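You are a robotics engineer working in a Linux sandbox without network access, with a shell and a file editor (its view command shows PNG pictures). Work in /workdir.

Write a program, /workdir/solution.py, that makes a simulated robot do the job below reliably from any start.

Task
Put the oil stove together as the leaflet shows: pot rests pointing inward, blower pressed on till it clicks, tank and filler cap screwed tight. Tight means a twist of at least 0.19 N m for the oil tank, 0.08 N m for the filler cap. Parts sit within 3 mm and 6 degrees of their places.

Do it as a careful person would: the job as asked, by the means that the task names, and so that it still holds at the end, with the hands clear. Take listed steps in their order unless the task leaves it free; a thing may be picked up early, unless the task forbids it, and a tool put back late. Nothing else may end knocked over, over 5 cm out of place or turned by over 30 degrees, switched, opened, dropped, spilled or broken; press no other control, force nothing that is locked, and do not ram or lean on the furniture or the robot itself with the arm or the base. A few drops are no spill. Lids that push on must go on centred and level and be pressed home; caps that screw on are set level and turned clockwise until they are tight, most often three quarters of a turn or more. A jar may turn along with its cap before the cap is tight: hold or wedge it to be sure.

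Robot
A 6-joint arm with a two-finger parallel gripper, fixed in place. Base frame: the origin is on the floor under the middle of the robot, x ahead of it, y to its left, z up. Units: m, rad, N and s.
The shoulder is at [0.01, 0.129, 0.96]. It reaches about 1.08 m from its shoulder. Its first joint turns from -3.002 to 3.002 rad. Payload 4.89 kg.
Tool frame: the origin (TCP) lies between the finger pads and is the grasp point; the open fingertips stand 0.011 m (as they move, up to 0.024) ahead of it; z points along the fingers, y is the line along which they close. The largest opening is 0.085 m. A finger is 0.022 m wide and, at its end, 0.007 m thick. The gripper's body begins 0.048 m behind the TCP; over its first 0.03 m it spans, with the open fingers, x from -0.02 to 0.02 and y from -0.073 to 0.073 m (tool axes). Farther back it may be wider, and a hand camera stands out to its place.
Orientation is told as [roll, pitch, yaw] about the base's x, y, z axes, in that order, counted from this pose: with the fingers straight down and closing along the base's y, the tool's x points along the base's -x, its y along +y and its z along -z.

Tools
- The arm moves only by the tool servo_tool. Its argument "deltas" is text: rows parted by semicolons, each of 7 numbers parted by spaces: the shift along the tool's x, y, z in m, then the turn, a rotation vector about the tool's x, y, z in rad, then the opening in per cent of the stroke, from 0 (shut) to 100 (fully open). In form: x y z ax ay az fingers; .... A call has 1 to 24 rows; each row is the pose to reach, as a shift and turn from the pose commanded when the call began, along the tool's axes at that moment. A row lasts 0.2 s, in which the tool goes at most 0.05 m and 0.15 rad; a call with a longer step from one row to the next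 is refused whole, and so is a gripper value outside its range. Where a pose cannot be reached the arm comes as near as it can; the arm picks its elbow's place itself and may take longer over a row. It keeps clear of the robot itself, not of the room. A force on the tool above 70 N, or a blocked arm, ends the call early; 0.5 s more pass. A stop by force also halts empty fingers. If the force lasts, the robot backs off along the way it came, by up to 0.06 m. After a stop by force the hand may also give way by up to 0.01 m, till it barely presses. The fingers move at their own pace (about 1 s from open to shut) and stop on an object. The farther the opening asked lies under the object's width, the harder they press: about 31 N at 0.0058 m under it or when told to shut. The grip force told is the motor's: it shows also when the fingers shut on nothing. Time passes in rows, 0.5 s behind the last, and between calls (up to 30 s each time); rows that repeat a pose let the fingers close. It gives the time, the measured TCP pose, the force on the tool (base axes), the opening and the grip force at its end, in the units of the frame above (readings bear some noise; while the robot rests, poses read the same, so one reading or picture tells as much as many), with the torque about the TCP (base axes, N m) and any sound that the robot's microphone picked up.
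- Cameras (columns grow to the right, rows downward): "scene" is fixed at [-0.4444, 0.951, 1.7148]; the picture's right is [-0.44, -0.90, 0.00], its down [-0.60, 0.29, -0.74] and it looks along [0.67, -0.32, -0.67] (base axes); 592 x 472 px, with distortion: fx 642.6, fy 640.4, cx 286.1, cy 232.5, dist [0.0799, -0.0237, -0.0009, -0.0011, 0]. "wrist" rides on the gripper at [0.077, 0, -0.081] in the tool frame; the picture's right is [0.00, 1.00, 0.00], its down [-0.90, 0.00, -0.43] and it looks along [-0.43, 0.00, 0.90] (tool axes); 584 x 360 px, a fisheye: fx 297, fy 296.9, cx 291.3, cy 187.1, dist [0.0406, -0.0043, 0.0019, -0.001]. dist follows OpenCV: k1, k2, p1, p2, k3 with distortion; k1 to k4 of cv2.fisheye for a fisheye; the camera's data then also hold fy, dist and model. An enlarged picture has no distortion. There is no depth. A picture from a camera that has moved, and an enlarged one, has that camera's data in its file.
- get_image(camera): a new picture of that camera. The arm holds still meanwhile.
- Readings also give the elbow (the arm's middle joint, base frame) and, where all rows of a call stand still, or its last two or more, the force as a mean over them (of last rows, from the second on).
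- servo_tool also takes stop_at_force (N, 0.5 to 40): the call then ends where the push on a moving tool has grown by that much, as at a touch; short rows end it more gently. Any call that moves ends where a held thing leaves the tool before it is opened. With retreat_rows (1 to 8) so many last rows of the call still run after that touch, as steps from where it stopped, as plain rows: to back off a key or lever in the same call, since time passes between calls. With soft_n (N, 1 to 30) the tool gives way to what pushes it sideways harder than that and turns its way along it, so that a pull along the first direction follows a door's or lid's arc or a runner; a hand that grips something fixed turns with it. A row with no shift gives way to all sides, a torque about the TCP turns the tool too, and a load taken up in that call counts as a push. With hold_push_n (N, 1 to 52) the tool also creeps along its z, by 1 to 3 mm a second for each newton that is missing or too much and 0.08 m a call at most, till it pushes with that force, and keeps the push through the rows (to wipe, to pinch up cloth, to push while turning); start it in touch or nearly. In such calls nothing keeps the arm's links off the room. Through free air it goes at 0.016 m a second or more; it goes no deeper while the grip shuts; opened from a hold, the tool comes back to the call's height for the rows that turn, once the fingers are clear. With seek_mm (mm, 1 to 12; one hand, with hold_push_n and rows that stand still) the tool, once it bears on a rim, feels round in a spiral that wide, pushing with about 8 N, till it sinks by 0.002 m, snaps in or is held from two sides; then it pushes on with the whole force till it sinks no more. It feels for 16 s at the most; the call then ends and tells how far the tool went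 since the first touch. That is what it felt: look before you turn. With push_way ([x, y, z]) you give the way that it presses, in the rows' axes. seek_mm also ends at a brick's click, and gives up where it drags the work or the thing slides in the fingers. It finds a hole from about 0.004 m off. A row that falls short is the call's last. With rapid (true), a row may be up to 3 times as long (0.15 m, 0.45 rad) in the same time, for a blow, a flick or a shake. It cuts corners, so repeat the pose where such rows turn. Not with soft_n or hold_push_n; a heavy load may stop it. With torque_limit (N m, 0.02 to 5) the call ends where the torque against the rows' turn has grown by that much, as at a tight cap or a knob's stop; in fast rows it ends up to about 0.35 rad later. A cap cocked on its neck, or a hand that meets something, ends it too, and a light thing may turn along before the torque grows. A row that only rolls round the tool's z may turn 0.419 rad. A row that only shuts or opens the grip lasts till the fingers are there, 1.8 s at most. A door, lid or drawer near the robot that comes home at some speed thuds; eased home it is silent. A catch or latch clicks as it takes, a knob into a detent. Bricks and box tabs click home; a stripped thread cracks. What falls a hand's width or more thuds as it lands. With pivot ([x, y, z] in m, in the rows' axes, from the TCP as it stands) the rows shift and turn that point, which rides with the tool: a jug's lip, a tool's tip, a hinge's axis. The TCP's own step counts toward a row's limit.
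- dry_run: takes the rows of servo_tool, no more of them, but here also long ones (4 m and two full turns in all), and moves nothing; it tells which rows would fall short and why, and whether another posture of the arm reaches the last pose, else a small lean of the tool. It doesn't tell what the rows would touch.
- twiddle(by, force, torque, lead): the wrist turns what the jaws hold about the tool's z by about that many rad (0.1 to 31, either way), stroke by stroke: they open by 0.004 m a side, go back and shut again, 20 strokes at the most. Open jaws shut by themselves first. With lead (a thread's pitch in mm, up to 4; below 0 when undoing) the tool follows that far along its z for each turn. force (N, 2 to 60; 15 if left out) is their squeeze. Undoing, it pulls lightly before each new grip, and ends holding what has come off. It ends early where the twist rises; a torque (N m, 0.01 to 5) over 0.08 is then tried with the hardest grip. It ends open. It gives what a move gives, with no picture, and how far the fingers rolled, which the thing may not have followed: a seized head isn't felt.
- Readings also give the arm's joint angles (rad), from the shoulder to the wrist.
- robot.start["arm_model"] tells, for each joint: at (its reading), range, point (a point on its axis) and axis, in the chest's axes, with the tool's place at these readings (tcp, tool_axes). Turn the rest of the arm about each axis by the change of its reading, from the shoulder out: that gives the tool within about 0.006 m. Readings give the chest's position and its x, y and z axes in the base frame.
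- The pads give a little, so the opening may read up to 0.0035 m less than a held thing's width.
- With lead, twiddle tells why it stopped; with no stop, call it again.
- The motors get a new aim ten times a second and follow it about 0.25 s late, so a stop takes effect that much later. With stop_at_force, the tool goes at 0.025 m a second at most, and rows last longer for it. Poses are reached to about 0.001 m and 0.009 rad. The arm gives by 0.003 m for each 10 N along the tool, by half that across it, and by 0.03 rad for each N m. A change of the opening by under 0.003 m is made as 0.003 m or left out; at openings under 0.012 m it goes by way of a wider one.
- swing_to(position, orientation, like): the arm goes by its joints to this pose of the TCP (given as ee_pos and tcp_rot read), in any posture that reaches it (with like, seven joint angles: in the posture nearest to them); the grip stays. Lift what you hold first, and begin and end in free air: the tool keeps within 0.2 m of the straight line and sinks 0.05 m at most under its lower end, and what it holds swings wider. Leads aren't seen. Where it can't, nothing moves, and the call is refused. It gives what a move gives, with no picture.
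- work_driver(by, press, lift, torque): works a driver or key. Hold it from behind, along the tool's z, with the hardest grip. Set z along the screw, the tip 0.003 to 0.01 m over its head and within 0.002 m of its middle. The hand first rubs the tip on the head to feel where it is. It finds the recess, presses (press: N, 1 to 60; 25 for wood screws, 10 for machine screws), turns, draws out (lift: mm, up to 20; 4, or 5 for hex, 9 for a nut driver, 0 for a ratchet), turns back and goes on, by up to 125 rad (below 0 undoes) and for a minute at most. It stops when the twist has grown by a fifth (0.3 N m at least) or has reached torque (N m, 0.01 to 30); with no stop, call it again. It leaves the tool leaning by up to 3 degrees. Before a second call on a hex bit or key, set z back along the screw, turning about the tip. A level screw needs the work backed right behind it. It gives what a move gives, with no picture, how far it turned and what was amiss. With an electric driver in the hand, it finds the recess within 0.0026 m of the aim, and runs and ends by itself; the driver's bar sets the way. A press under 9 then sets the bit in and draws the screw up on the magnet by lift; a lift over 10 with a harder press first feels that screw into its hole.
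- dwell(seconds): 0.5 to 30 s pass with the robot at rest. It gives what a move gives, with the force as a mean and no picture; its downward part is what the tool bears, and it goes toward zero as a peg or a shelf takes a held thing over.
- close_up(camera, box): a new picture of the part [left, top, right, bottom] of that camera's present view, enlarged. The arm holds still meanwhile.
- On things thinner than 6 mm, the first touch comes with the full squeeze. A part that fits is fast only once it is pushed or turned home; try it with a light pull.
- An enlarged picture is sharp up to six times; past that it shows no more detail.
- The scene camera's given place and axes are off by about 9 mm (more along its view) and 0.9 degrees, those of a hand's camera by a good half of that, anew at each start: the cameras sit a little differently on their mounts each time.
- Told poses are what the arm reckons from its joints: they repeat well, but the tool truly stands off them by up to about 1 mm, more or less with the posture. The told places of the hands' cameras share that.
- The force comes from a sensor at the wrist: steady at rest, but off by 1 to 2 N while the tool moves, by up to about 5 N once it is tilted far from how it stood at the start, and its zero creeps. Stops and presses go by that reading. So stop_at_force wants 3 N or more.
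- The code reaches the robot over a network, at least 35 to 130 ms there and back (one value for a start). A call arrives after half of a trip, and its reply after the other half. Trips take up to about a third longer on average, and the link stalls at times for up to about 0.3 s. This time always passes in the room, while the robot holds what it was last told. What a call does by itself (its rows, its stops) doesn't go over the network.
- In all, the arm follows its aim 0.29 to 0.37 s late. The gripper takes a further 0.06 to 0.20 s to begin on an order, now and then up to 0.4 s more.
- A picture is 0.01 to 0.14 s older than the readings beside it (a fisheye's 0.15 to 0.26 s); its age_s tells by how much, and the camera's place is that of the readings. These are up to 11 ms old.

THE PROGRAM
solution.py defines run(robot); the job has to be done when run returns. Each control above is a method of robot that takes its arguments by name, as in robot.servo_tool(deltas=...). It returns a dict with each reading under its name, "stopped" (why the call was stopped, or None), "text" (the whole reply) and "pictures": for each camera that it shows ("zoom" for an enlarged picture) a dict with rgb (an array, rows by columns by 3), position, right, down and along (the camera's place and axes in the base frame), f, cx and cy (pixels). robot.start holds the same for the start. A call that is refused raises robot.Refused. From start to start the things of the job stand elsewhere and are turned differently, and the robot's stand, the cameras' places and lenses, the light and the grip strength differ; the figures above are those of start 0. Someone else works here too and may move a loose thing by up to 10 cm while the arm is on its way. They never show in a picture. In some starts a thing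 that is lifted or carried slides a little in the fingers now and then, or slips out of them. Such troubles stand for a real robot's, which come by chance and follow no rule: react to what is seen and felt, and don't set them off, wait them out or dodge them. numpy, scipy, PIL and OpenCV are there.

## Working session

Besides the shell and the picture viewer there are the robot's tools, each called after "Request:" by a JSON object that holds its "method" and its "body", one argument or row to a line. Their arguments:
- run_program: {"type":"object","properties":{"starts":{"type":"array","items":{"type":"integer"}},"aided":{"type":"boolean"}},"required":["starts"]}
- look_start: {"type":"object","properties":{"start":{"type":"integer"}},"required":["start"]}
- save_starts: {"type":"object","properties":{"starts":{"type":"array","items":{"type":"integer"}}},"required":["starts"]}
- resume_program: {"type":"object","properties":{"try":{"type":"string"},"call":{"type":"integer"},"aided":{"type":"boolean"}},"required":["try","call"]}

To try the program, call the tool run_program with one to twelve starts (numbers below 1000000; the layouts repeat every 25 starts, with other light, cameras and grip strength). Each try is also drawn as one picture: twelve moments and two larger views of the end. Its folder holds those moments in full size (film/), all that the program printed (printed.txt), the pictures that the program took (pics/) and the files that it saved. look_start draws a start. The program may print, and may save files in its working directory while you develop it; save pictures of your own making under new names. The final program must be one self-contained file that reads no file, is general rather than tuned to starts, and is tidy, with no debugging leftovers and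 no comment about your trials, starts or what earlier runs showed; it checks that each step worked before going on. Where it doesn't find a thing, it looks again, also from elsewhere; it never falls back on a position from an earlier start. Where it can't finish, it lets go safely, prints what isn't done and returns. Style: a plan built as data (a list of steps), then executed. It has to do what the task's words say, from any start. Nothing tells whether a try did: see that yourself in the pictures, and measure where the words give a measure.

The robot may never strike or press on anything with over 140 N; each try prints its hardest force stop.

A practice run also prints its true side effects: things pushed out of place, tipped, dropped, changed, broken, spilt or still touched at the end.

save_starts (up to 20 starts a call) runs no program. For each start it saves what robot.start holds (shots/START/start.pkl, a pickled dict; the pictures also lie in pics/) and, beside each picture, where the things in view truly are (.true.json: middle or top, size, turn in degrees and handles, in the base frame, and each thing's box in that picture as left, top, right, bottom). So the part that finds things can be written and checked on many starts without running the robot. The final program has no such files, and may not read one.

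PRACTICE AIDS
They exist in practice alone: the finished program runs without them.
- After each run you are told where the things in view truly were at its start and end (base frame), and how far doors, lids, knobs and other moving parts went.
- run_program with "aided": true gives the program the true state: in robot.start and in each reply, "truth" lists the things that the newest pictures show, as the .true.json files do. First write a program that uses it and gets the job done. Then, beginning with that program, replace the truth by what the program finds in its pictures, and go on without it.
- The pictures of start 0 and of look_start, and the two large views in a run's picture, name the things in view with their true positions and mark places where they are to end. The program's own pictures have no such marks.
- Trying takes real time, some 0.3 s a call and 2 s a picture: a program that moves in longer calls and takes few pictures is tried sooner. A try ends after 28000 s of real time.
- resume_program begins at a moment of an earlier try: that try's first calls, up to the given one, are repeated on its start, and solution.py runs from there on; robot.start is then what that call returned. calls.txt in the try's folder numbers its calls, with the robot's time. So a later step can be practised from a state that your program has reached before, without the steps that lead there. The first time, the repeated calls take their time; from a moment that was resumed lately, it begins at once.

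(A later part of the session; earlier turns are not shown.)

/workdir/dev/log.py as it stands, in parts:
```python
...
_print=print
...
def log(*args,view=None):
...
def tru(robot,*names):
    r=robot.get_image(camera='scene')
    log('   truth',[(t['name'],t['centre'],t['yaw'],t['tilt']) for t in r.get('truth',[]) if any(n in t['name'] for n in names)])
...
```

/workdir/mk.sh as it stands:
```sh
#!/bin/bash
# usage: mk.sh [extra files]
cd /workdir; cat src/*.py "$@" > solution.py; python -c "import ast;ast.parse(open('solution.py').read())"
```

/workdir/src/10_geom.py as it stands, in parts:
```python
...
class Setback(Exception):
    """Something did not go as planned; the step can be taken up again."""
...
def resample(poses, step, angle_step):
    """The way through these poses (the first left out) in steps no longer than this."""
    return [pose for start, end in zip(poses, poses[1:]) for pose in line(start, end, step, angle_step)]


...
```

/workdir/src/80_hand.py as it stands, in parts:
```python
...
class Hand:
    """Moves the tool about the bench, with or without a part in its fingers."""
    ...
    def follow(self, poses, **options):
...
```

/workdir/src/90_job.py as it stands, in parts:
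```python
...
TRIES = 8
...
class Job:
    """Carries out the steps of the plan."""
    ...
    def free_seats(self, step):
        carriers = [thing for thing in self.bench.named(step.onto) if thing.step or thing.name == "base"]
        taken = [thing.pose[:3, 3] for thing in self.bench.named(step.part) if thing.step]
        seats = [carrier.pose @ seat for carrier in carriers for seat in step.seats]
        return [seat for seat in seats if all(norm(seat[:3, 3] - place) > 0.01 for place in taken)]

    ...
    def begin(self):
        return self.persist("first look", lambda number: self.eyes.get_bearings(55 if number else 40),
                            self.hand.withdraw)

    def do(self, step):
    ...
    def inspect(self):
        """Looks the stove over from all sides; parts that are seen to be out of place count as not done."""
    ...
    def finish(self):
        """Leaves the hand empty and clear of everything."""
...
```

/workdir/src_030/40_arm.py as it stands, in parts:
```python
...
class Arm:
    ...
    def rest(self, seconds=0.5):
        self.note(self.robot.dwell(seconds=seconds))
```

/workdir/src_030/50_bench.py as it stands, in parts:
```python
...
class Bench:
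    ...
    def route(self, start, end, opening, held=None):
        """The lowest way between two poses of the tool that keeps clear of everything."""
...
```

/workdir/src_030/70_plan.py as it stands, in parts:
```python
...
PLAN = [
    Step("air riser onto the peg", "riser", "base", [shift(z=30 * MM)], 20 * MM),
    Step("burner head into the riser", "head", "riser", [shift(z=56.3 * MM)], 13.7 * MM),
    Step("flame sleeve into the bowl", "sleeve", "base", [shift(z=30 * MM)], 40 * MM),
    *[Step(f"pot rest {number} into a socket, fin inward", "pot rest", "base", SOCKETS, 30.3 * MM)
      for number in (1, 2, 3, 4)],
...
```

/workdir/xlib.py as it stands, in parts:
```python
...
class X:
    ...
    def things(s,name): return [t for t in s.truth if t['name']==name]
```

```bash
cd /workdir && cat > dev/stress.py <<'E'

_travel=Hand.travel;_dropped=set()
def _stress(self,goal):
    job=JOB[0]
    if self.held and job.step not in _dropped and job.step.part==self.held.name and job.step.title[:10] not in ('pot rest 2','pot rest 3'):
        _dropped.add(job.step)
        way=resample([self.arm.pose,*self.bench.route(self.arm.pose,goal,self.arm.grip,self.held)],0.025,0.12)
        rng=np.random.default_rng(int(abs(goal[0,3])*1e6));k=int(rng.uniform(.05,.85)*len(way))+1
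        self.follow(way[:k]);part,self.held=self.held,None;self.bench.things.remove(part)
        log('DROP',part.name,k,len(way),part.pose)
        self.arm.grip=self.grip.opening;self.arm.follow((way[k:]+way[-1:]*3)[:3]);self.arm.rest(1.0)
        tru(self.arm.robot,part.name.split()[-1])
        raise Setback(f"the {part.name} was dropped on purpose")
    return _travel(self,goal)
Hand.travel=_stress
def run(robot):
    global TRIES;TRIES=5
    job=Job(robot);JOB[0]=job
    if job.begin():
        for step in PLAN:
            if job.free_seats(step): print('RESULT',step.title[:12],job.do(step))
            job.finish()
        job.inspect()
    job.finish()
_p2=print
def print(*a):
    if a[0]=='RESULT' and not a[2]: _print(*a)
    _print('!!',*a,file=_F,flush=True)
E
./mk.sh dev/log.py dev/stress.py
```

```text
(no output)
```

Request:
{"method": "run_program", "body": {
  "starts": [2,3,9,13,17,20],
  "aided": true
}}

```text
start 2: the program ran to its end; ended at 2204 s after 1119 calls; force stops 0; side effects: none; picture: runs/034_start2/film.png
truly, at the start (base frame, m): stove base middle [0.513, 0.555, 0.791], turned 53.0 degrees; air riser middle [0.177, 0.609, 0.775], turned -15.0 degrees; brass burner head middle [0.385, 0.688, 0.753], turned 32.0 degrees; flame sleeve middle [0.433, 0.807, 0.794], turned 171.0 degrees; pot rest middle [0.77, 0.527, 0.795], turned -74.0 degrees; pot rest middle [0.546, 0.258, 0.795], turned -82.0 degrees; pot rest middle [0.634, 0.378, 0.795], turned 39.0 degrees; pot rest middle [0.882, 0.43, 0.795], turned -49.0 degrees; battery blower middle [0.255, 0.692, 0.767], turned -62.0 degrees; oil tank middle [0.27, 0.916, 0.768], turned 74.0 degrees; filler cap middle [0.56, 0.343, 0.747], turned -19.0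 degrees; pot rest block middle [0.747, 0.309, 0.758], turned 45.0 degrees
truly, at the end (base frame, m): stove base middle [0.513, 0.555, 0.791], turned 52.0 degrees; air riser middle [0.513, 0.554, 0.807], turned -35.0 degrees; brass burner head middle [0.513, 0.555, 0.842], turned 16.0 degrees; flame sleeve middle [0.513, 0.555, 0.826], turned -152.0 degrees; pot rest middle [0.464, 0.592, 0.852], turned 142.0 degrees; pot rest middle [0.475, 0.506, 0.852], turned -127.0 degrees; pot rest middle [0.551, 0.604, 0.852], turned 53.0 degrees; pot rest middle [0.563, 0.517, 0.852], turned -38.0 degrees; battery blower middle [0.413, 0.424, 0.813], turned 161.0 degrees; oil tank middle [0.614, 0.685, 0.882], turned 32.0 degrees; filler cap middle [0.315, 0.698, 0.748], turned 168.0 degrees
RESULT filler cap s False

start 3: the program ran to its end; ended at 2574 s after 1331 calls; force stops 0; side effects: stove blower on the floor; stove tank was dropped, not set down; stove blower was dropped, not set down; stove sleeve was dropped, not set down; stove riser was dropped, not set down; picture: runs/034_start3/film.png
truly, at the start (base frame, m): stove base middle [0.599, 0.469, 0.791], turned -44.0 degrees; air riser middle [0.398, 0.591, 0.775], turned 0.0 degrees; brass burner head middle [0.324, 0.717, 0.753], turned 23.0 degrees; flame sleeve middle [0.42, 0.855, 0.794], turned 147.0 degrees; pot rest middle [0.738, 0.256, 0.795], turned 133.0 degrees; pot rest middle [0.852, 0.134, 0.795], turned 158.0 degrees; pot rest middle [0.637, 0.206, 0.795], turned -52.0 degrees; pot rest middle [0.956, 0.276, 0.795], turned -138.0 degrees; battery blower middle [0.332, 0.499, 0.767], turned 124.0 degrees; oil tank middle [0.225, 0.677, 0.768], turned -141.0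 degrees; filler cap middle [0.864, 0.4, 0.747], turned -146.0 degrees
truly, at the end (base frame, m): stove base middle [0.599, 0.469, 0.791], turned -44.0 degrees; air riser middle [0.599, 0.469, 0.807], turned -16.0 degrees; flame sleeve middle [0.598, 0.47, 0.826], turned -5.0 degrees; pot rest middle [0.643, 0.514, 0.852], turned 45.0 degrees; pot rest middle [0.555, 0.425, 0.852], turned -134.0 degrees; pot rest middle [0.643, 0.426, 0.852], turned -45.0 degrees; pot rest middle [0.554, 0.513, 0.852], turned 136.0 degrees; battery blower middle [0.472, 0.039, 0.042], turned -108.0 degrees; oil tank middle [0.714, 0.44, 0.791], turned -4.0 degrees; filler cap middle [0.864, 0.4, 0.747], turned -146.0 degrees
RESULT burner head  False
RESULT blower press False
RESULT oil tank scr False

start 9: the program ran to its end; ended at 2191 s after 1072 calls; force stops 0; side effects: none; picture: runs/034_start9/film.png
truly, at the start (base frame, m): stove base middle [0.595, 0.397, 0.791], turned -45.0 degrees; air riser middle [0.396, 0.61, 0.775], turned -5.0 degrees; brass burner head middle [0.503, 0.252, 0.753], turned 67.0 degrees; flame sleeve middle [0.498, 0.674, 0.794], turned -50.0 degrees; pot rest middle [0.77, -0.014, 0.795], turned 114.0 degrees; pot rest middle [0.895, 0.109, 0.795], turned 126.0 degrees; pot rest middle [0.603, 0.154, 0.795], turned -25.0 degrees; pot rest middle [0.775, 0.455, 0.795], turned -174.0 degrees; battery blower middle [0.338, 0.695, 0.767], turned 137.0 degrees; oil tank middle [0.171, 0.654, 0.768], turned -67.0 degrees; filler cap middle [0.735, 0.207, 0.747], turned 84.0 degrees; pot rest block middle [0.818, 0.168, 0.758], turned 45.0 degrees
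truly, at the end (base frame, m): stove base middle [0.595, 0.397, 0.791], turned -45.0 degrees; air riser middle [0.596, 0.397, 0.807], turned -21.0 degrees; brass burner head middle [0.595, 0.397, 0.842], turned -108.0 degrees; flame sleeve middle [0.596, 0.398, 0.826], turned -148.0 degrees; pot rest middle [0.64, 0.442, 0.852], turned 45.0 degrees; pot rest middle [0.551, 0.442, 0.852], turned 135.0 degrees; pot rest middle [0.639, 0.353, 0.852], turned -45.0 degrees; pot rest middle [0.552, 0.354, 0.852], turned -135.0 degrees; battery blower middle [0.478, 0.514, 0.813], turned 19.0 degrees; oil tank middle [0.712, 0.281, 0.882], turned 120.0 degrees; filler cap middle [0.595, 0.215, 0.748], turned -57.0 degrees
RESULT filler cap s False

start 13: the program ran to its end; ended at 1359 s after 671 calls; force stops 0; side effects: stove sleeve was dropped, not set down; stove rest1 was dropped, not set down; stove blower was dropped, not set down; stove rest0 was dropped, not set down; picture: runs/034_start13/film.png
truly, at the start (base frame, m): stove base middle [0.56, 0.574, 0.791], turned -45.0 degrees; air riser middle [0.295, 0.863, 0.775], turned 139.0 degrees; brass burner head middle [0.288, 0.643, 0.753], turned 100.0 degrees; flame sleeve middle [0.482, 0.927, 0.794], turned -25.0 degrees; pot rest middle [0.814, 0.5, 0.795], turned -152.0 degrees; pot rest middle [0.519, 0.379, 0.795], turned 177.0 degrees; pot rest middle [0.888, 0.3, 0.795], turned 44.0 degrees; pot rest middle [0.701, 0.382, 0.795], turned 18.0 degrees; battery blower middle [0.638, 0.754, 0.767], turned 167.0 degrees; oil tank middle [0.363, 0.745, 0.768], turned -122.0 degrees; filler cap middle [0.432, 0.451, 0.747], turned -44.0 degrees; pot rest block middle [0.763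, 0.277, 0.758], turned 28.0 degrees
truly, at the end (base frame, m): stove base middle [0.56, 0.574, 0.791], turned -45.0 degrees; air riser middle [0.56, 0.574, 0.807], turned 107.0 degrees; brass burner head middle [0.56, 0.574, 0.842], turned 113.0 degrees; flame sleeve middle [0.56, 0.574, 0.826], turned -162.0 degrees; pot rest middle [0.516, 0.53, 0.852], turned -134.0 degrees; pot rest middle [0.516, 0.618, 0.852], turned 135.0 degrees; pot rest middle [0.604, 0.618, 0.852], turned 45.0 degrees; pot rest middle [0.604, 0.53, 0.852], turned -45.0 degrees; battery blower middle [0.443, 0.691, 0.813], turned -48.0 degrees; oil tank middle [0.677, 0.457, 0.882], turned -145.0 degrees; filler cap middle [0.677, 0.457, 0.926], turned -79.0 degrees

start 17: the program ran to its end; ended at 2038 s after 1036 calls; force stops 0; side effects: stove blower on the floor; stove rest2 was dropped, not set down; stove riser was dropped, not set down; stove tank was dropped, not set down; picture: runs/034_start17/film.png
truly, at the start (base frame, m): stove base middle [0.548, -0.341, 0.791], turned -170.0 degrees; air riser middle [0.972, -0.167, 0.775], turned 171.0 degrees; brass burner head middle [0.876, -0.043, 0.753], turned -43.0 degrees; flame sleeve middle [0.863, -0.219, 0.794], turned 75.0 degrees; pot rest middle [0.402, -0.441, 0.774], turned 84.0 degrees; pot rest middle [0.271, -0.653, 0.795], turned 96.0 degrees; pot rest middle [0.452, -0.793, 0.795], turned 125.0 degrees; pot rest middle [0.685, -0.578, 0.795], turned -23.0 degrees; battery blower middle [0.81, 0.049, 0.767], turned -165.0 degrees; oil tank middle [0.733, -0.066, 0.768], turned -71.0 degrees; filler cap middle [0.245, -0.484, 0.747], turned -63.0 degrees; pot rest block middle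 [0.38, -0.606, 0.758], turned -45.0 degrees
truly, at the end (base frame, m): stove base middle [0.547, -0.34, 0.791], turned -170.0 degrees; air riser middle [0.547, -0.34, 0.807], turned 138.0 degrees; brass burner head middle [0.548, -0.339, 0.842], turned -114.0 degrees; flame sleeve middle [0.547, -0.34, 0.826], turned 3.0 degrees; pot rest middle [0.609, -0.329, 0.852], turned 10.0 degrees; pot rest middle [0.537, -0.279, 0.852], turned 100.0 degrees; pot rest middle [0.485, -0.35, 0.852], turned -170.0 degrees; pot rest middle [0.558, -0.401, 0.852], turned -80.0 degrees; oil tank middle [0.385, -0.368, 0.882], turned -44.0 degrees; filler cap middle [0.385, -0.368, 0.926], turned -86.0 degrees
RESULT blower press False

start 20: the program ran to its end; ended at 2123 s after 1016 calls; force stops 1, the hardest at 70 N; side effects: none; picture: runs/034_start20/film.png
truly, at the start (base frame, m): stove base middle [0.474, 0.448, 0.791], turned 30.0 degrees; air riser middle [0.011, 0.74, 0.775], turned 137.0 degrees; brass burner head middle [0.193, 0.692, 0.753], turned 16.0 degrees; flame sleeve middle [0.308, 0.837, 0.794], turned 77.0 degrees; pot rest middle [0.791, 0.425, 0.795], turned 85.0 degrees; pot rest middle [0.695, 0.378, 0.795], turned 45.0 degrees; pot rest middle [0.676, 0.157, 0.795], turned -24.0 degrees; pot rest middle [0.811, 0.211, 0.795], turned -16.0 degrees; battery blower middle [0.287, 0.64, 0.767], turned 88.0 degrees; oil tank middle [0.173, 0.541, 0.768], turned -142.0 degrees; filler cap middle [0.543, 0.23, 0.747], turned -67.0 degrees
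truly, at the end (base frame, m): stove base middle [0.474, 0.448, 0.791], turned 30.0 degrees; air riser middle [0.474, 0.448, 0.807], turned -8.0 degrees; brass burner head middle [0.193, 0.692, 0.753], turned 16.0 degrees; flame sleeve middle [0.474, 0.448, 0.826], turned -62.0 degrees; pot rest middle [0.506, 0.395, 0.852], turned -60.0 degrees; pot rest middle [0.42, 0.417, 0.852], turned -149.0 degrees; pot rest middle [0.442, 0.502, 0.852], turned 120.0 degrees; pot rest middle [0.527, 0.48, 0.852], turned 30.0 degrees; battery blower middle [0.332, 0.365, 0.813], turned -78.0 degrees; oil tank middle [0.616, 0.532, 0.882], turned -118.0 degrees; filler cap middle [0.616, 0.532, 0.926], turned -64.0 degrees
RESULT air riser on False
```

```bash
cd /workdir; for s in 2 3 9 13 17 20; do echo "--- $s"; grep -e '^!!' -e '^DROP' -e '^   truth' runs/034_start$s/log.txt | grep -v -e 'on purpose' -e 'RESULT.*True' | sed -e 's/^DROP \([a-z ]*\) \([0-9]*\) \([0-9]*\) <[-0-9.]* [-0-9.]* \([0-9]*\).*/\n\1 \2\/\3 z\4/' -e 's/^!! [^:]*: the/|/' -e 's/^   truth.*//' | uniq -c | awk '{c=$1;$1="";printf "%s%s", $0, (c>1&&length($0)>3?"x"c:"")} /^$/{printf ";"}' | cut -c1-1200; echo; done
```

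```text
--- 2
; riser 6/31 z857; head 6/20 z847; sleeve 17/27 z886; | sleeve is not to be seen; pot rest 12/39 z891; pot rest 6/26 z809; blower 6/32 z886; | tank is not as it was; tank 31/39 z819; cap 29/34 z943; | cap does not go onto its seatx4 !! RESULT filler cap s False

--- 3
; riser 10/25 z858; head 25/30 z847; | head is not to be seenx4 !! RESULT burner head False; sleeve 9/33 z881; | arm was held up on its way (None)x2; pot rest 4/39 z828; pot rest 22/34 z887; blower 9/42 z915; | blower is not to be seenx4 !! RESULT blower press False; tank 49/63 z971; | fingers met something on the way to the tankx4 !! RESULT oil tank scr False

--- 9
; riser 8/29 z857; head 10/20 z850; sleeve 19/29 z882; | sleeve is not in the fingers as it should be; pot rest 18/41 z877; pot rest 15/18 z832; blower 14/34 z836; tank 20/72 z1032; | tank slipped out of the fingers; cap 7/61 z882; | cap does not go onto its seatx4 !! RESULT filler cap s False

--- 13
; riser 11/35 z861; head 10/26 z848; sleeve 21/33 z892; pot rest 15/31 z908; pot rest 19/33 z942; blower 15/39 z952; tank 20/35 z782; cap 20/47 z939;

--- 17
; riser 22/39 z880; head 19/34 z855; sleeve 22/31 z887; | sleeve slipped out of the fingers; pot rest 31/43 z914; | pot rest is caught on something; pot rest 35/42 z891; blower 9/37 z874; | blower is not to be seenx4 !! RESULT blower press False; tank 24/51 z1002; cap 11/38 z933;

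--- 20
; riser 32/43 z861; | arm was held up (stopped in row 2: the force on the tool passed its limit at 70 N (the readings are from after the stop); the commanded pose is now the measured one) |re is no place to set the riser downx3 !! RESULT air riser on False |re is no place to set the riser down; sleeve 25/37 z897; | sleeve is not as it was; pot rest 19/24 z835; pot rest 27/37 z825; blower 23/37 z783; | blower is not in the fingers as it should be; tank 39/49 z837; cap 4/41 z833;
```

```bash
cd /workdir && ls && wc -l src/*.py && cat mk.sh && ls runs | tail -30
```

```text
base_fit.pkl
dev
grip.pkl
load.py
m2.py
m3.py
m4.py
meas.pkl
meas.py
mk.sh
mont.py
o1.txt
o2.txt
pics
runs
shots
solution.py
src
src_030
src_old
start0
t.py
t10.py
t11.py
t12.py
t13.py
t14.py
t15.py
t16.py
t17.py
t18.py
t2.py
t3.py
t4.py
t5.py
t6.py
t7.py
t8.py
t9.py
tp.py
tp_a.txt
tp_b.txt
tq.py
tq_a.txt
tq_b.txt
tr.py
ts.py
v
xlib.py
   80 src/10_geom.py
  232 src/20_shapes.py
  389 src/30_vision.py
  136 src/40_arm.py
   94 src/50_bench.py
  177 src/60_grasps.py
   38 src/70_plan.py
  157 src/80_hand.py
  219 src/85_eyes.py
  296 src/90_job.py
 1818 total
#!/bin/bash
# usage: mk.sh [extra files]
cd /workdir; cat src/*.py "$@" > solution.py; python -c "import ast;ast.parse(open('solution.py').read())"
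028_start0
029_start0
030_start50
030_start53
030_start54
030_start56
030_start58
030_start61
030_start63
030_start65
031_start54
032_start65
033_start66
033_start67
033_start68
033_start69
033_start70
033_start71
033_start72
033_start73
033_start74
033_start75
033_start76
033_start77
034_start13
034_start17
034_start2
034_start20
034_start3
034_start9
```

```bash
cd /workdir && cat src/90_job.py
```

```text
# ----------------------------------------------------------------------------------------- job

TRIES = 8
MOST_TURNS = 6


class Job:
    """Carries out the steps of the plan."""

    def __init__(self, robot):
        self.arm = Arm(robot)
        self.bench = Bench(self.arm.kinematics)
        self.planner = Planner(self.bench)
        self.hand = Hand(self.arm, self.bench)
        self.eyes = Eyes(robot, self.hand)
        self.troubles = (Setback, robot.Refused)
        self.step = PLAN[0]
        self.unchecked = set({step.part: step for step in PLAN}.values())  # for being out of reach when they come
        self.source = None   # where the held part was taken from
        self.hanging = 0.0   # the upward force on the tool while that part hangs free over its seat

    def done(self, step):
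        return any(thing.step is step for thing in self.bench.things)

    def free_seats(self, step):
        carriers = [thing for thing in self.bench.named(step.onto) if thing.step or thing.name == "base"]
        taken = [thing.pose[:3, 3] for thing in self.bench.named(step.part) if thing.step]
        seats = [carrier.pose @ seat for carrier in carriers for seat in step.seats]
        return [seat for seat in seats if all(norm(seat[:3, 3] - place) > 0.01 for place in taken)]

    def seat_under(self, part, step):
        """The seat that a part has entered, if any."""
        for seat in self.free_seats(step):
            x, y, z = part.pose[:3, 3] - seat[:3, 3]
            if np.hypot(x, y) < 4 * MM and -5 * MM < z < step.entry - 2 * MM and lean(part.pose) < 8 * DEG:
                return seat
        return None

    # Single actions

    def grasp(self, part, move):
        part.pose, self.source, self.arm.grip = move.source, move.source, move.grip.opening
        self.hand.travel(part.pose @ move.grip.tool @ shift(z=-move.grip.back))
        self.eyes.see_loose(part)
        self.hand.take(part, move.grip)

    def lift(self):
        """Raises the held part until all of it is off the bench; a part that is held by one end swings down."""
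        hand = self.hand
        for _ in range(6):
            if hand.creep(self.bench.kinematics.within_reach(shift(z=LIFT) @ self.arm.pose), 14, 5 * MM):
                raise Setback(f"the {hand.release().name} is caught on something")
            self.eyes.see_held(self.eyes.look())
            if apply(hand.held.pose, hand.held.shape.corners)[:, 2].min() > self.bench.z + LIFT / 2:
                return

    def pick_up(self, part, move, step, seats, rests):
        """Takes a part off the bench; returns its move, planned anew if it has shifted in the fingers."""
        self.grasp(part, move)
        self.lift()
        slid, swung = gap(move.grip.tool, self.hand.grip.tool)
        if slid > 8 * MM or swung > 8 * DEG:
            takes = {self.hand.grip: (0.0, move.source)}
            move = (self.planner.next_move(part, takes, seats, step, rests)
                    or self.planner.way_down(part, self.hand.grip, move.source))
            log("replanned", move.final, move.grip.tool, move.goal)
        return move

    def set_down(self, goal):
        """Carries the held part to a pose on the bench, and lets go of it there."""
        hand = self.hand
        hand.travel(hand.holding(shift(z=LIFT) @ goal))
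        with contextlib.suppress(Setback):
            self.eyes.see_held(self.eyes.look())
        hand.glide(hand.holding(shift(z=LIFT) @ goal))
        hand.creep(hand.holding(shift(z=4 * MM) @ goal), 6, 4 * MM)
        hand.creep(hand.holding(shift(z=-4 * MM) @ goal), 4, 0.8 * MM)
        log("put down", hand.held.pose[2, 3] - goal[2, 3], self.arm.force)
        hand.held.pose = goal
        return hand.release()

    def line_up(self, step, carrier, seat):
        """Holds the part just over a seat of its carrier, by sight."""
        hand, hover = self.hand, shift(z=step.entry + HOVER)
        hand.travel(hand.holding(hover @ carrier.pose @ seat))
        for _ in range(3):
            view = self.eyes.look()
            self.eyes.see_held(view)
            if not self.eyes.see_carrier(carrier, [view]):
                raise Setback(f"the {carrier.name} is not where it was")
            distance, angle = gap(self.arm.pose, hand.holding(hover @ carrier.pose @ seat))
            if distance < 1.5 * MM and angle < 0.02:
                break
            hand.glide(hand.holding(hover @ carrier.pose @ seat))
        self.hanging = self.arm.force[2]
        hand.home_in(hand.holding(shift(z=step.entry + 2.5 * MM) @ carrier.pose @ seat))

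    def insert(self, step, goal, seek):
        """Lowers the held part onto its seat, feeling round for it if told to; returns whether it went in."""
        hand = self.hand
        hand.creep(hand.holding(shift(z=-4 * MM) @ goal), 6, 1.5 * MM)
        log("inserted", inv(goal) @ hand.held.pose, self.arm.force)

        def is_in():
            return hand.held.pose[2, 3] - goal[2, 3] < ((THREAD + step.entry) / 2 if step.twist else 4 * MM)

        if not is_in():
            self.eyes.see_held(self.eyes.look())
        if not is_in():
            hand.push([self.arm.pose] * 6, 11)
            log("pushed", inv(goal) @ hand.held.pose, self.arm.force, tail(self))
        if not is_in() and seek:
            hand.push([self.arm.pose] * 2, 11, seek_mm=3)
            log("pushed seek", inv(goal) @ hand.held.pose, self.arm.force, tail(self))
        return is_in()

    def bring_to_seat(self, step, carrier, seat):
        for number in range(4):
            self.line_up(step, carrier, seat)
            if self.insert(step, carrier.pose @ seat, seek=number > 0):
                return
            self.hand.glide(self.hand.holding(shift(z=step.entry + HOVER) @ carrier.pose @ seat))
        raise Setback(f"the {step.part} does not go onto its seat")

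    def press(self, step):
        """Presses the held part home: in the fingers, and then from above if they cannot hold against it."""
        hand, self.arm.heard = self.hand, ""
        for force in np.array([0.4, 0.55, 0.7]) * step.press:
            if "snap" not in self.arm.heard:
                hand.push([self.arm.pose] * 6, force)
                log("press", force, hand.held.pose, self.arm.force, self.arm.heard)
        fast = hand.pull_holds(self.hanging)
        if not fast:
            hand.creep(shift(z=-10 * MM) @ self.arm.pose, 5, 1 * MM)
        part = hand.release()
        if not fast:
            self.arm.heard = ""
            hand.press_on(part, step.press)
            if "snap" not in self.arm.heard:
                raise Setback(f"the {part.name} has not clicked")

    def screw(self, step, move):
        """Turns the held part clockwise, stroke by stroke, until it is tight."""
        hand, part, resists, turned = self.hand, self.hand.held, False, 0.0
        first = shift(z=move.goal[2, 3] - part.pose[2, 3]) @ self.arm.pose
        while turned < MOST_TURNS * 2 * np.pi:
            if not resists:
                resists = hand.wring(move.stroke, 1.5 * step.twist)
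                if not turned and not hand.pull_holds(self.hanging):
                    raise Setback(f"the thread of the {part.name} has not taken")
                hand.open()
            elif hand.tighten(move.stroke, 1.6 * step.twist + 0.06) > 1.3 * step.twist + 0.04:
                hand.glide(self.arm.pose @ shift(z=-hand.grip.back))
                return
            else:
                resists = False
            turned += max(hand.take_again(part, first), 1.0)
        raise Setback(f"the {part.name} does not get tight")

    # Steps

    def choose(self, step):
        """The part for a step and its next move: the farthest of those that need the fewest rests on their way."""
        parts = sorted((part for part in self.bench.named(step.part) if not part.step),
                       key=lambda part: (self.seat_under(part, step) is None, -norm(part.centre[:2])))
        seats = self.free_seats(step)
        if not parts or not seats:
            raise Setback(f"the {step.onto if parts else step.part} is not to be seen")
        for rests, part in itertools.product((0, 1, 2), parts):
            under, takes = self.seat_under(part, step), self.planner.takes(part, part.pose)
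            if move := self.planner.next_move(part, takes, seats if under is None else [under], step, (rests,)):
                if under is not None and move.final:
                    move.source = shift(z=part.pose[2, 3] - under[2, 3]) @ move.goal
                log("move", move.final, move.source, move.grip.tool, move.goal)
                return part, move
        raise Setback(f"the arm cannot get at the {step.part}")

    def fetch_early(self):
        """Brings in the parts that the growing stove would put out of the arm's reach."""
        for step in [step for step in PLAN if step in self.unchecked]:
            stove, seat = stove_before(step, self.bench.named("base")[0])
            later = Bench(self.bench.kinematics, self.bench.z, stove + self.bench.named("leaflet"))
            remote = [part for part in self.bench.named(step.part)
                      if not part.step and not Planner(later).takes(part, part.pose)]
            for part in remote:
                log("remote", part.name)
                if move := self.planner.next_move(part, self.planner.takes(part, part.pose), [seat], step, (1, 2)):
                    self.eyes.see_loose(self.set_down(self.pick_up(part, move, step, [seat], (1, 2)).goal))
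            if not remote:
                self.unchecked.remove(step)

    def fetch(self, step):
        """Gets a part into the hand in a way that suits its seat; returns the move that is left to make."""
        for _ in range(4):
            part, move = self.choose(step)
            if move.final and self.seat_under(part, step) is not None:
                self.grasp(part, move)
                return move
            move = self.pick_up(part, move, step, self.free_seats(step), (0, 1, 2))
            if move.final:
                return move
            self.eyes.see_loose(self.set_down(move.goal))
        raise Setback(f"the {step.part} cannot be taken in a way that suits its seat")

    def attempt(self, step):
        self.fetch_early()
        move = self.fetch(step)
        part, carrier = self.hand.held, self.bench.named(step.onto)[0]
        seat = inv(carrier.pose) @ move.goal
        if self.seat_under(part, step) is None:
            self.bring_to_seat(step, carrier, seat)
        elif not step.twist:
            self.insert(step, move.goal, seek=True)
        if step.press:
            self.press(step)
        elif step.twist:
            self.screw(step, move)
        else:
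            self.hand.release()
        if not (self.eyes.see_seated(part, carrier, seat, [self.eyes.look()])
                or self.eyes.see_seated(part, carrier, seat, self.eyes.circle(part.centre, 0.16, FOUR_SIDES))):
            raise Setback(f"the {part.name} does not sit right")
        part.step, part.seat = step, seat

    def let_go(self, step):
        """Leaves a held part on its seat or on the bench, and draws the hand back."""
        hand = self.hand
        if hand.held and self.seat_under(hand.held, step) is not None:
            hand.release()
        elif hand.held:
            self.set_down(self.planner.way_down(hand.held, hand.grip, self.source).goal)
        hand.withdraw()
        self.arm.set_grip(STROKE)

    def persist(self, title, action, remedy):
        """Tries an action until it works, with the remedy after each setback; returns whether it did."""
        for number in range(TRIES):
            try:
                if number:
                    remedy()
                action(number)
                return True
            except self.troubles as trouble:
                print(f"{title}: {trouble}")
        return False

    def begin(self):
        return self.persist("first look", lambda number: self.eyes.get_bearings(55 if number else 40),
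                            self.hand.withdraw)

    def do(self, step):
        def recover():
            point = self.arm.pose[:3, 3]
            self.let_go(step)
            self.eyes.look_for_things(point, step.part, self.free_seats(step))

        log("==", step.title, clock(self)); save(self, "state%d.pkl" % PLAN.index(step))
        self.step = step
        return self.done(step) or self.persist(step.title, lambda number: self.attempt(step), recover)

    def inspect(self):
        """Looks the stove over from all sides; parts that are seen to be out of place count as not done."""
        def look_over(number):
            views = self.eyes.circle(self.bench.named("base")[0].centre + [0, 0, 0.05], 0.22, FOUR_SIDES)
            for part in [thing for thing in self.bench.things if thing.step]:
                showing = in_sight(part, views, self.bench.besides(part))
                carrier = self.bench.named(part.step.onto)[0]
                if showing and not self.eyes.see_seated(part, carrier, part.seat, showing):
                    print(f"last look: the {part.name} does not sit right")
                    part.step = None

        log("== inspect", clock(self))
        self.persist("last look", look_over, self.hand.withdraw)
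        return all(self.done(step) for step in PLAN)

    def finish(self):
        """Leaves the hand empty and clear of everything."""
        def set_down_here():
            if self.hand.held:
                self.hand.creep(shift(z=self.bench.z - self.arm.pose[2, 3]) @ self.arm.pose, 5, 4 * MM)
                self.hand.open()

        self.persist("letting go", lambda number: self.let_go(self.step), set_down_here)


def run(robot):
    job = Job(robot); JOB[0] = job
    if job.begin():
        for _ in range(2):
            if not all(job.do(step) for step in PLAN) or job.inspect():
                break
    job.finish()
    left = [step.title for step in PLAN if not job.done(step)]
    print("Not done: " + "; ".join(left) if left else "The stove is put together.")
```

```bash
cd /workdir && cat src/85_eyes.py src/80_hand.py
```

```text
# ---------------------------------------------------------------------------------------- eyes

WIDE, NEAR = [110, 0, 474, 250], [146, 90, 438, 270]  # the parts of the camera's view that are enlarged

# Ways of looking at a point, as (spin, outward lean, sideways lean) of the tool in degrees.
ALL_ROUND = [(0, 25, 0), (90, 5, 22), (140, 15, -20), (0, -8, 0), (-90, 5, -22), (-140, 15, 20)]
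FOUR_SIDES = [(0, 10, 0), (70, 10, 20), (0, -12, 0), (-70, 10, -20)]


class Eyes:
    """Keeps what is known about the bench up to date, with the hand's camera."""

    def __init__(self, robot, hand):
        self.robot, self.hand, self.arm, self.bench = robot, hand, hand.arm, hand.bench
        self.kinematics, self.mount, self.hue, self.surveys = hand.bench.kinematics, Mount(), None, 0
        scene = robot.start["pictures"]["scene"]
        eye, along = np.array(scene["position"]), np.array(scene["along"])
        self.ahead = heading(self.kinematics.facing(eye + along * (self.bench.z - eye[2]) / along[2]))

    def look(self, box=NEAR):
        self.arm.rest()
        picture = self.robot.close_up(camera="wrist", box=box)["pictures"]["zoom"]
        return View(picture, self.mount, self.arm.pose, round(self.arm.opening, 3))

    def survey(self, span):
        """Views of the bench from well above it, over so many degrees to either side; other ones each time."""
        views, self.surveys = [], self.surveys + 1
        for index, degrees in enumerate(range(-span, span + 1, 10), self.surveys):
            out, tilt = (0.76, 10 * DEG) if index % 2 else (0.58, 0)
            self.hand.travel(shift(*self.kinematics.origin[:2]) @ turn(z=self.ahead + degrees * DEG)
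                             @ shift(out, 0, self.bench.z + 0.36) @ turn(y=-tilt) @ FINGERS_DOWN)
            views.append(self.look(WIDE))
        return views

    def circle(self, point, distance, angles):
        """Views of a point from around it."""
        views = []
        for spin, outward, aside in np.array(angles) * DEG:
            pose = self.kinematics.facing(point) @ turn(x=aside, y=-outward) @ turn(z=spin) @ FINGERS_DOWN
            pose = self.kinematics.within_reach(pose @ shift(z=-distance))
            room = self.bench.room(self.bench.robot_spheres(pose, self.arm.grip), self.bench.things)[0]
            if room > 15 * MM and self.kinematics.solve(pose)[1][0]:
                self.hand.travel(pose)
                views.append(self.look(WIDE))
        return views

    def calibrate(self, base, views):
        """Finds how the camera really sits by fitting the base to views from many sides."""
        for reach in 5 * MM, 3 * MM:
            fit(base, views, self.bench.besides(base), on_bench(reach, "base", 4 * MM),
                camera_spread=[4 * MM] * 3 + [0.008] * 3)

    def get_bearings(self, span):
        """Finds the base, calibrates the camera on it, and finds everything else."""
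        bench, self.mount = self.bench, Mount()
        views = self.survey(span)
        self.hue = bench_hue(views)
        carving = Carving(views, self.hue, bench.z)
        bench.inner, bench.things = carving.inner_places(), search("base", 1, carving, views, [], 0.2, 4 * MM)
        if not bench.things:
            raise Setback("the base is not to be seen")
        base = bench.things[0]
        self.calibrate(base, views)
        bench.things += search("leaflet", 1, carving, views, [base], 0.4, 3 * MM)
        near = self.circle(base.centre, 0.17, ALL_ROUND)
        self.calibrate(base, views + near)
        self.confirm(base, near)
        self.calibrate(base, views + near)
        supports = [support_of(base, [view], []) for view in near]
        log("calibrated", np.array(supports), base.pose, self.mount.correction)
        if min(supports, default=0) < 0.4:
            raise Setback("the base does not look the same from all sides")
        bench.z, bench.things = base.pose[2, 3] - BASE_FEET, [base]
        self.take_stock(views + near)
        for leaflet in bench.named("leaflet"):
            self.ahead = heading(leaflet.pose)
        if self.missing():
            self.take_stock(self.survey(55))

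    def missing(self):
        return [name for name, count in COUNTS.items() if len(self.bench.named(name)) < count]

    def take_stock(self, views):
        """Checks the loose things against these views, and searches the views for the missing ones."""
        bench = self.bench
        for thing in [thing for thing in bench.things if not thing.step]:
            seen, others = Thing(thing.name, thing.pose), bench.besides(thing)
            showing = in_sight(thing, views, others)
            if not showing:
                continue
            support = support_of(thing, showing, others)
            if thing.name == "base" and settle(seen, showing, others, SURE, 0.5 * MM) > max(support, 0.45):
                bench.move_stove(thing, seen.pose)
            elif support < 0.45:
                log("gone", thing.name, view=showing[0])
                if thing.name == "base":
                    self.find_stove(thing, views)
                else:
                    bench.things.remove(thing)
        self.find_missing(views)

    def find_missing(self, views, leaning=False):
        bench = self.bench
        if self.missing():
            carving = Carving(views, self.hue, bench.z)
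            for thing in bench.things:
                carving.explain(thing)
            for name in self.missing():
                found = search(name, COUNTS[name] - len(bench.named(name)), carving, views, bench.things,
                               SURE + 0.1 * leaning, leaning=leaning and name not in FIXTURES)
                bench.things += found
                log("found", name, leaning, *[thing.pose for thing in found])
        log("missing", self.missing(), view=views[0])

    def find_stove(self, base, views):
        """Searches for a base that has been moved, with all that is on it."""
        for found in search("base", 1, Carving(views, self.hue, self.bench.z), views, [], 0.35):
            self.bench.move_stove(base, found.pose)

    def look_for_things(self, point, name, seats):
        """Looks around a point for what has changed; for what is missing, on these seats and over the whole bench."""
        views = self.circle(np.array([*point[:2], self.bench.z]), 0.26, FOUR_SIDES)
        if views:
            self.take_stock(views)
        if name in self.missing() and seats:
            self.look_on_seats(name, seats)
        if self.missing() or not views:
            views += self.survey(55)
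            self.take_stock(views)
            self.find_missing(views, leaning=True)

    def look_on_seats(self, name, seats):
        """Looks whether a missing part is on one of its seats, however loosely."""
        views = self.circle(np.mean([apply(seat, SHAPES[name].centre) for seat in seats], axis=0), 0.2, FOUR_SIDES)
        for seat in seats if views else ():
            part = Thing(name, shift(z=3 * MM) @ seat)
            fit(part, views, self.bench.things, [2 * MM, 2 * MM, 5 * MM, 0.04, 0.04, 0.04])
            support = fit(part, views, self.bench.things, [1 * MM] * 3 + [0.02] * 3)
            log("on seat?", support, inv(seat) @ part.pose, view=views[0])
            if support > SURE and name in self.missing():
                self.bench.things.append(part)

    def confirm(self, thing, views):
        """Fits a thing on the bench, the other way round if that suits it better; returns the support."""
        rated = []
        for order, pose in enumerate(lookalikes(thing, 4)):
            seen = Thing(thing.name, pose)
            support = settle(seen, views, self.bench.besides(thing), SURE, 0.4 * MM)
            rated.append((support - 0.04 * (order > 0), support, seen.pose))
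        log("confirm", thing.name, np.array([entry[1] for entry in rated]))
        _, support, thing.pose = max(rated, key=lambda entry: entry[0])
        return support

    def see_loose(self, part):
        """Looks closely at a part that stands on the bench or loosely on its seat."""
        view, before = self.look(), part.pose
        support = self.confirm(part, [view])
        log("loose", support, inv(before) @ part.pose, view=view)
        if support < 0.5:
            self.bench.things.remove(part)
        if support < 0.5 or gap(before, part.pose)[1] > 20 * DEG:
            raise Setback(f"the {part.name} is not as it was")

    def see_held(self, view):
        """Fits the part in the fingers: as it was, unless it has clearly slid or swung."""
        part, grip = self.hand.held, self.hand.grip
        pads = self.arm.pose @ shift(z=fingertip(grip.width) - 12 * MM)

        def guess(slide, swing, droop=0):
            seen = Thing(part.name, pads @ turn(y=droop * DEG) @ inv(pads) @ part.pose)
            for share in (1, 0.3) if slide > 5 else (1,):
                spread = [slide * MM, 0.4 * MM, slide * MM, 0.005, 0.01 * swing if grip.blind else swing, 0.005]
                support = fit(seen, [view], [], share * np.array(spread), pads)
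            slid, swung = gap(inv(part.pose) @ pads, inv(seen.pose) @ pads)
            doubt = (slide > 1) * min(0.04 + 4 * slid + 0.7 * swung, 0.2)
            return support - doubt, support, seen.pose

        rated = [guess(0.4, 0.004), guess(2.5, 0.05), guess(7, 0.16), guess(12, 0.25)]
        if max(entry[1] for entry in rated) < 0.65:
            rated += [guess(7, 0.16, side * droop) for droop in (15, 30, 45, 60) for side in (1, -1)]
        before = part.pose
        _, support, pose = max(rated, key=lambda entry: entry[0])
        if support > 0.35:
            part.pose, self.hand.grip = pose, Grip(part.name, inv(pose) @ self.arm.pose, grip.width)
        log("held", np.array([r[1] for r in rated]), inv(pads) @ pose @ inv(before) @ pads, view=view)
        if support <= 0.35:
            raise Setback(f"the {part.name} is not in the fingers as it should be")

    def see_carrier(self, carrier, views):
        """Fits a thing that carries a part, as far as the views show it; returns False if it is not there."""
        others, rated = self.bench.besides(carrier), []
        for reach, swivel, doubt in (1 * MM, 0, 0), (4 * MM, 1, 0.08), (12 * MM, 1, 0.2):
            seen = Thing(carrier.name, carrier.pose)
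            spread = on_bench(reach, carrier.name, 0.5 * MM) * [1, 1, 1, 1, 1, swivel + 0.1]
            support = fit(seen, views, others, spread)
            rated.append((support - doubt, support, seen))
        _, support, seen = max(rated, key=lambda entry: entry[0])
        shown = len(Tracing(seen, views[0], others, 500).points)
        log("carrier", np.array([r[1] for r in rated]), shown, inv(carrier.pose) @ seen.pose, view=views[0])
        if support > 0.45:
            self.bench.move_stove(carrier, seen.pose)
        return support > 0.3 or shown < 100

    def see_seated(self, part, carrier, seat, views):
        """Fits a part that should be on this seat of its carrier; returns whether it is."""
        if not views:
            return False
        self.see_carrier(carrier, views)
        seat, others, rated = carrier.pose @ seat, self.bench.besides(part), []
        for reach, doubt in (0.7 * MM, 0), (4 * MM, 0.08):
            seen = Thing(part.name, seat)
            support = fit(seen, views, others, [reach] * 3 + [12 * reach] * 3)
            rated.append((support - doubt, support, seen.pose))
        _, support, part.pose = max(rated, key=lambda entry: entry[0])
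        log("seated", part.name, np.array([r[1] for r in rated]), inv(seat) @ part.pose, view=views[0])
        off = norm(part.centre - apply(seat, part.shape.centre))
        return support > 0.4 and off < 2.8 * MM and lean(part.pose) < max(5 * DEG, 3 * MM / part.shape.radius)


# ---------------------------------------------------------------------------------------- hand

def about_vertical(point, angle):
    """The motion that turns things about the vertical through a point."""
    return shift(*point) @ turn(z=angle) @ shift(*-point)


class Hand:
    """Moves the tool about the bench, with or without a part in its fingers."""

    def __init__(self, arm, bench):
        self.arm, self.bench = arm, bench
        self.held = None  # the part in the fingers
        self.grip = None  # the way in which it lies there

    def holding(self, pose):
        """The tool's pose when the held part has this one."""
        return pose @ self.grip.tool

    def follow(self, poses, **options):
        stopped = self.arm.follow(poses, **options)
        if self.held:
            self.held.pose = self.arm.pose @ inv(self.grip.tool)
            if "left the tool" in (stopped or "") or self.arm.opening < self.grip.width - 5 * MM:
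                part, self.held = self.held, None
                self.bench.things.remove(part)
                log("lost", part.pose, stopped, self.arm.opening, self.arm.heard)
                raise Setback(f"the {part.name} slipped out of the fingers")
        return stopped

    def travel(self, goal):
        """Takes the tool to a pose in free air, around everything; more slowly when it carries a part."""
        if not self.bench.kinematics.solve(goal)[1][0]:
            raise Setback("a pose is out of reach")
        way = self.bench.route(self.arm.pose, goal, self.arm.grip, self.held)
        if self.held:
            way = resample([self.arm.pose, *way], 0.025, 0.12)
        stopped = self.follow(way)
        if stopped or gap(self.arm.pose, goal)[0] > 8 * MM:
            raise Setback(f"the arm was held up on its way ({stopped})")

    def glide(self, goal):
        """A short straight move in free air."""
        stopped = self.follow(line(self.arm.pose, goal, 0.015, 0.06) + [goal])
        if stopped:
            raise Setback(f"the arm was held up ({stopped})")

    def home_in(self, goal):
        """Takes out the arm's play: glides to the goal until the tool is measured to be there."""
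        for _ in range(3):
            if gap(self.arm.pose, goal)[0] > 0.35 * MM:
                self.glide(goal)

    def creep(self, goal, force, step=2 * MM):
        """A slow straight move that ends at a touch; returns whether it did."""
        return bool(self.follow(line(self.arm.pose, goal, step), stop_at_force=force))

    def push(self, poses, force, **options):
        """Goes through the poses while pushing straight down."""
        return self.follow(poses, hold_push_n=force, push_way=(-self.arm.pose[2, :3]).tolist(), **options)

    def withdraw(self):
        """Draws the open fingers back and up from where they are."""
        for back, up in (0.03, 0), (0, 0.08):
            goal = self.bench.kinematics.within_reach(shift(z=up) @ self.arm.pose @ shift(z=-back))
            self.follow(line(self.arm.pose, goal, 0.015))

    def take(self, part, grip):
        """Goes on to a part from the stand-off and shuts the fingers on it."""
        self.glide(part.pose @ grip.tool @ shift(z=-grip.back))
        if self.creep(part.pose @ grip.tool, 6, 5 * MM):
            raise Setback(f"the fingers met something on the way to the {part.name}")
        self.held, self.grip = part, grip
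        self.shut()

    def shut(self):
        self.arm.grip = max(self.grip.width - 10 * MM, 0)
        self.follow([self.arm.pose])
        log("gripped", self.arm.opening, self.grip.width)
        if abs(self.arm.opening - self.grip.width) > 3 * MM:
            raise Setback(f"the {self.release().name} does not lie right between the fingers")

    def open(self):
        part, self.held = self.held, None
        self.arm.set_grip(self.grip.opening)
        return part

    def release(self):
        part = self.open()
        self.glide(self.arm.pose @ shift(z=-self.grip.back))
        return part

    def pull_holds(self, hanging):
        """Tries with a light pull whether the held part is fast; hanging is the force as it hangs free."""
        height = self.arm.pose[2, 3]
        for _ in range(12):
            rise = np.clip((self.arm.force[2] - hanging + 6) * ARM_GIVE / 2, 1 * MM, 3 * MM)
            self.follow([shift(z=rise) @ self.arm.pose] * 3)
            log("pull", self.arm.force[2] - hanging, self.arm.pose[2, 3] - height)
            if self.arm.pose[2, 3] > height + 4 * MM:
                break
            if self.arm.force[2] < hanging - 5:
                return True
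        return False

    def wring(self, angle, twist):
        """One clockwise stroke about the held part's axis under a light push; returns whether it met this twist."""
        count = int(angle / 0.125) + 1
        poses = [about_vertical(self.held.pose[:3, 3], -angle * (index + 1) / count) @ self.arm.pose
                 for index in range(count)]
        stopped = self.push(poses + poses[-1:], 4, torque_limit=twist)
        log("wring", angle, self.held.pose, self.arm.force, self.arm.torque, (stopped or "")[:50])
        return bool(stopped)

    def twist_on(self, part):
        """The wrist's reading of the twist about a part's axis."""
        lever = self.arm.pose[:3, 3] - part.pose[:3, 3]
        return self.arm.torque[2] + np.cross(lever, self.arm.force)[2]

    def tighten(self, angle, twist):
        """Turns the held part on in small steps until it takes this twist, and opens; returns the twist it took."""
        part, slack = self.held, self.twist_on(self.held)
        for _ in range(int(min(angle, 1.0) / 0.04)):
            self.follow([about_vertical(part.pose[:3, 3], -0.04) @ self.arm.pose] * 2)
            loaded = self.twist_on(part)
            log("snug", loaded - slack)
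            if loaded - slack > twist:
                break
        self.open()
        log("twist", loaded - self.twist_on(part), self.arm.heard)
        return loaded - self.twist_on(part)

    def take_again(self, part, tool):
        """Turns the open fingers back round a part to this pose of the tool and shuts them; returns the angle."""
        first, now = tool @ inv(self.grip.tool), self.arm.pose @ inv(self.grip.tool)
        axis, back = first[:3, 3], (heading(first) - heading(now) + 0.2) % (2 * np.pi) - 0.2
        self.follow([about_vertical(axis, -left) @ tool for left in np.linspace(back, 0, int(abs(back) / 0.13) + 2)])
        self.home_in(tool)
        log("again", inv(tool) @ self.arm.pose)
        self.held = part
        self.shut()
        return back

    def press_on(self, part, force):
        """Presses on the top of a part with the shut fingertips."""
        fingers = hand_spheres(0.0)[0]
        tips = apply(self.arm.pose, fingers[:, :3] * [1, 0, 1])
        top = apply(part.pose, np.array([0, 0, part.shape.corners[:, 2].max()]))
        touch = shift(*top - tips[np.argmin(tips[:, 2])] + [0, 0, fingers[0, 3]]) @ self.arm.pose
        self.withdraw()
        self.arm.set_grip(0.0)
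        self.travel(shift(z=LIFT) @ touch)
        if self.creep(shift(z=-5 * MM) @ touch, 5):
            self.push([self.arm.pose] * 8, force)
        self.glide(shift(z=LIFT) @ touch)
```

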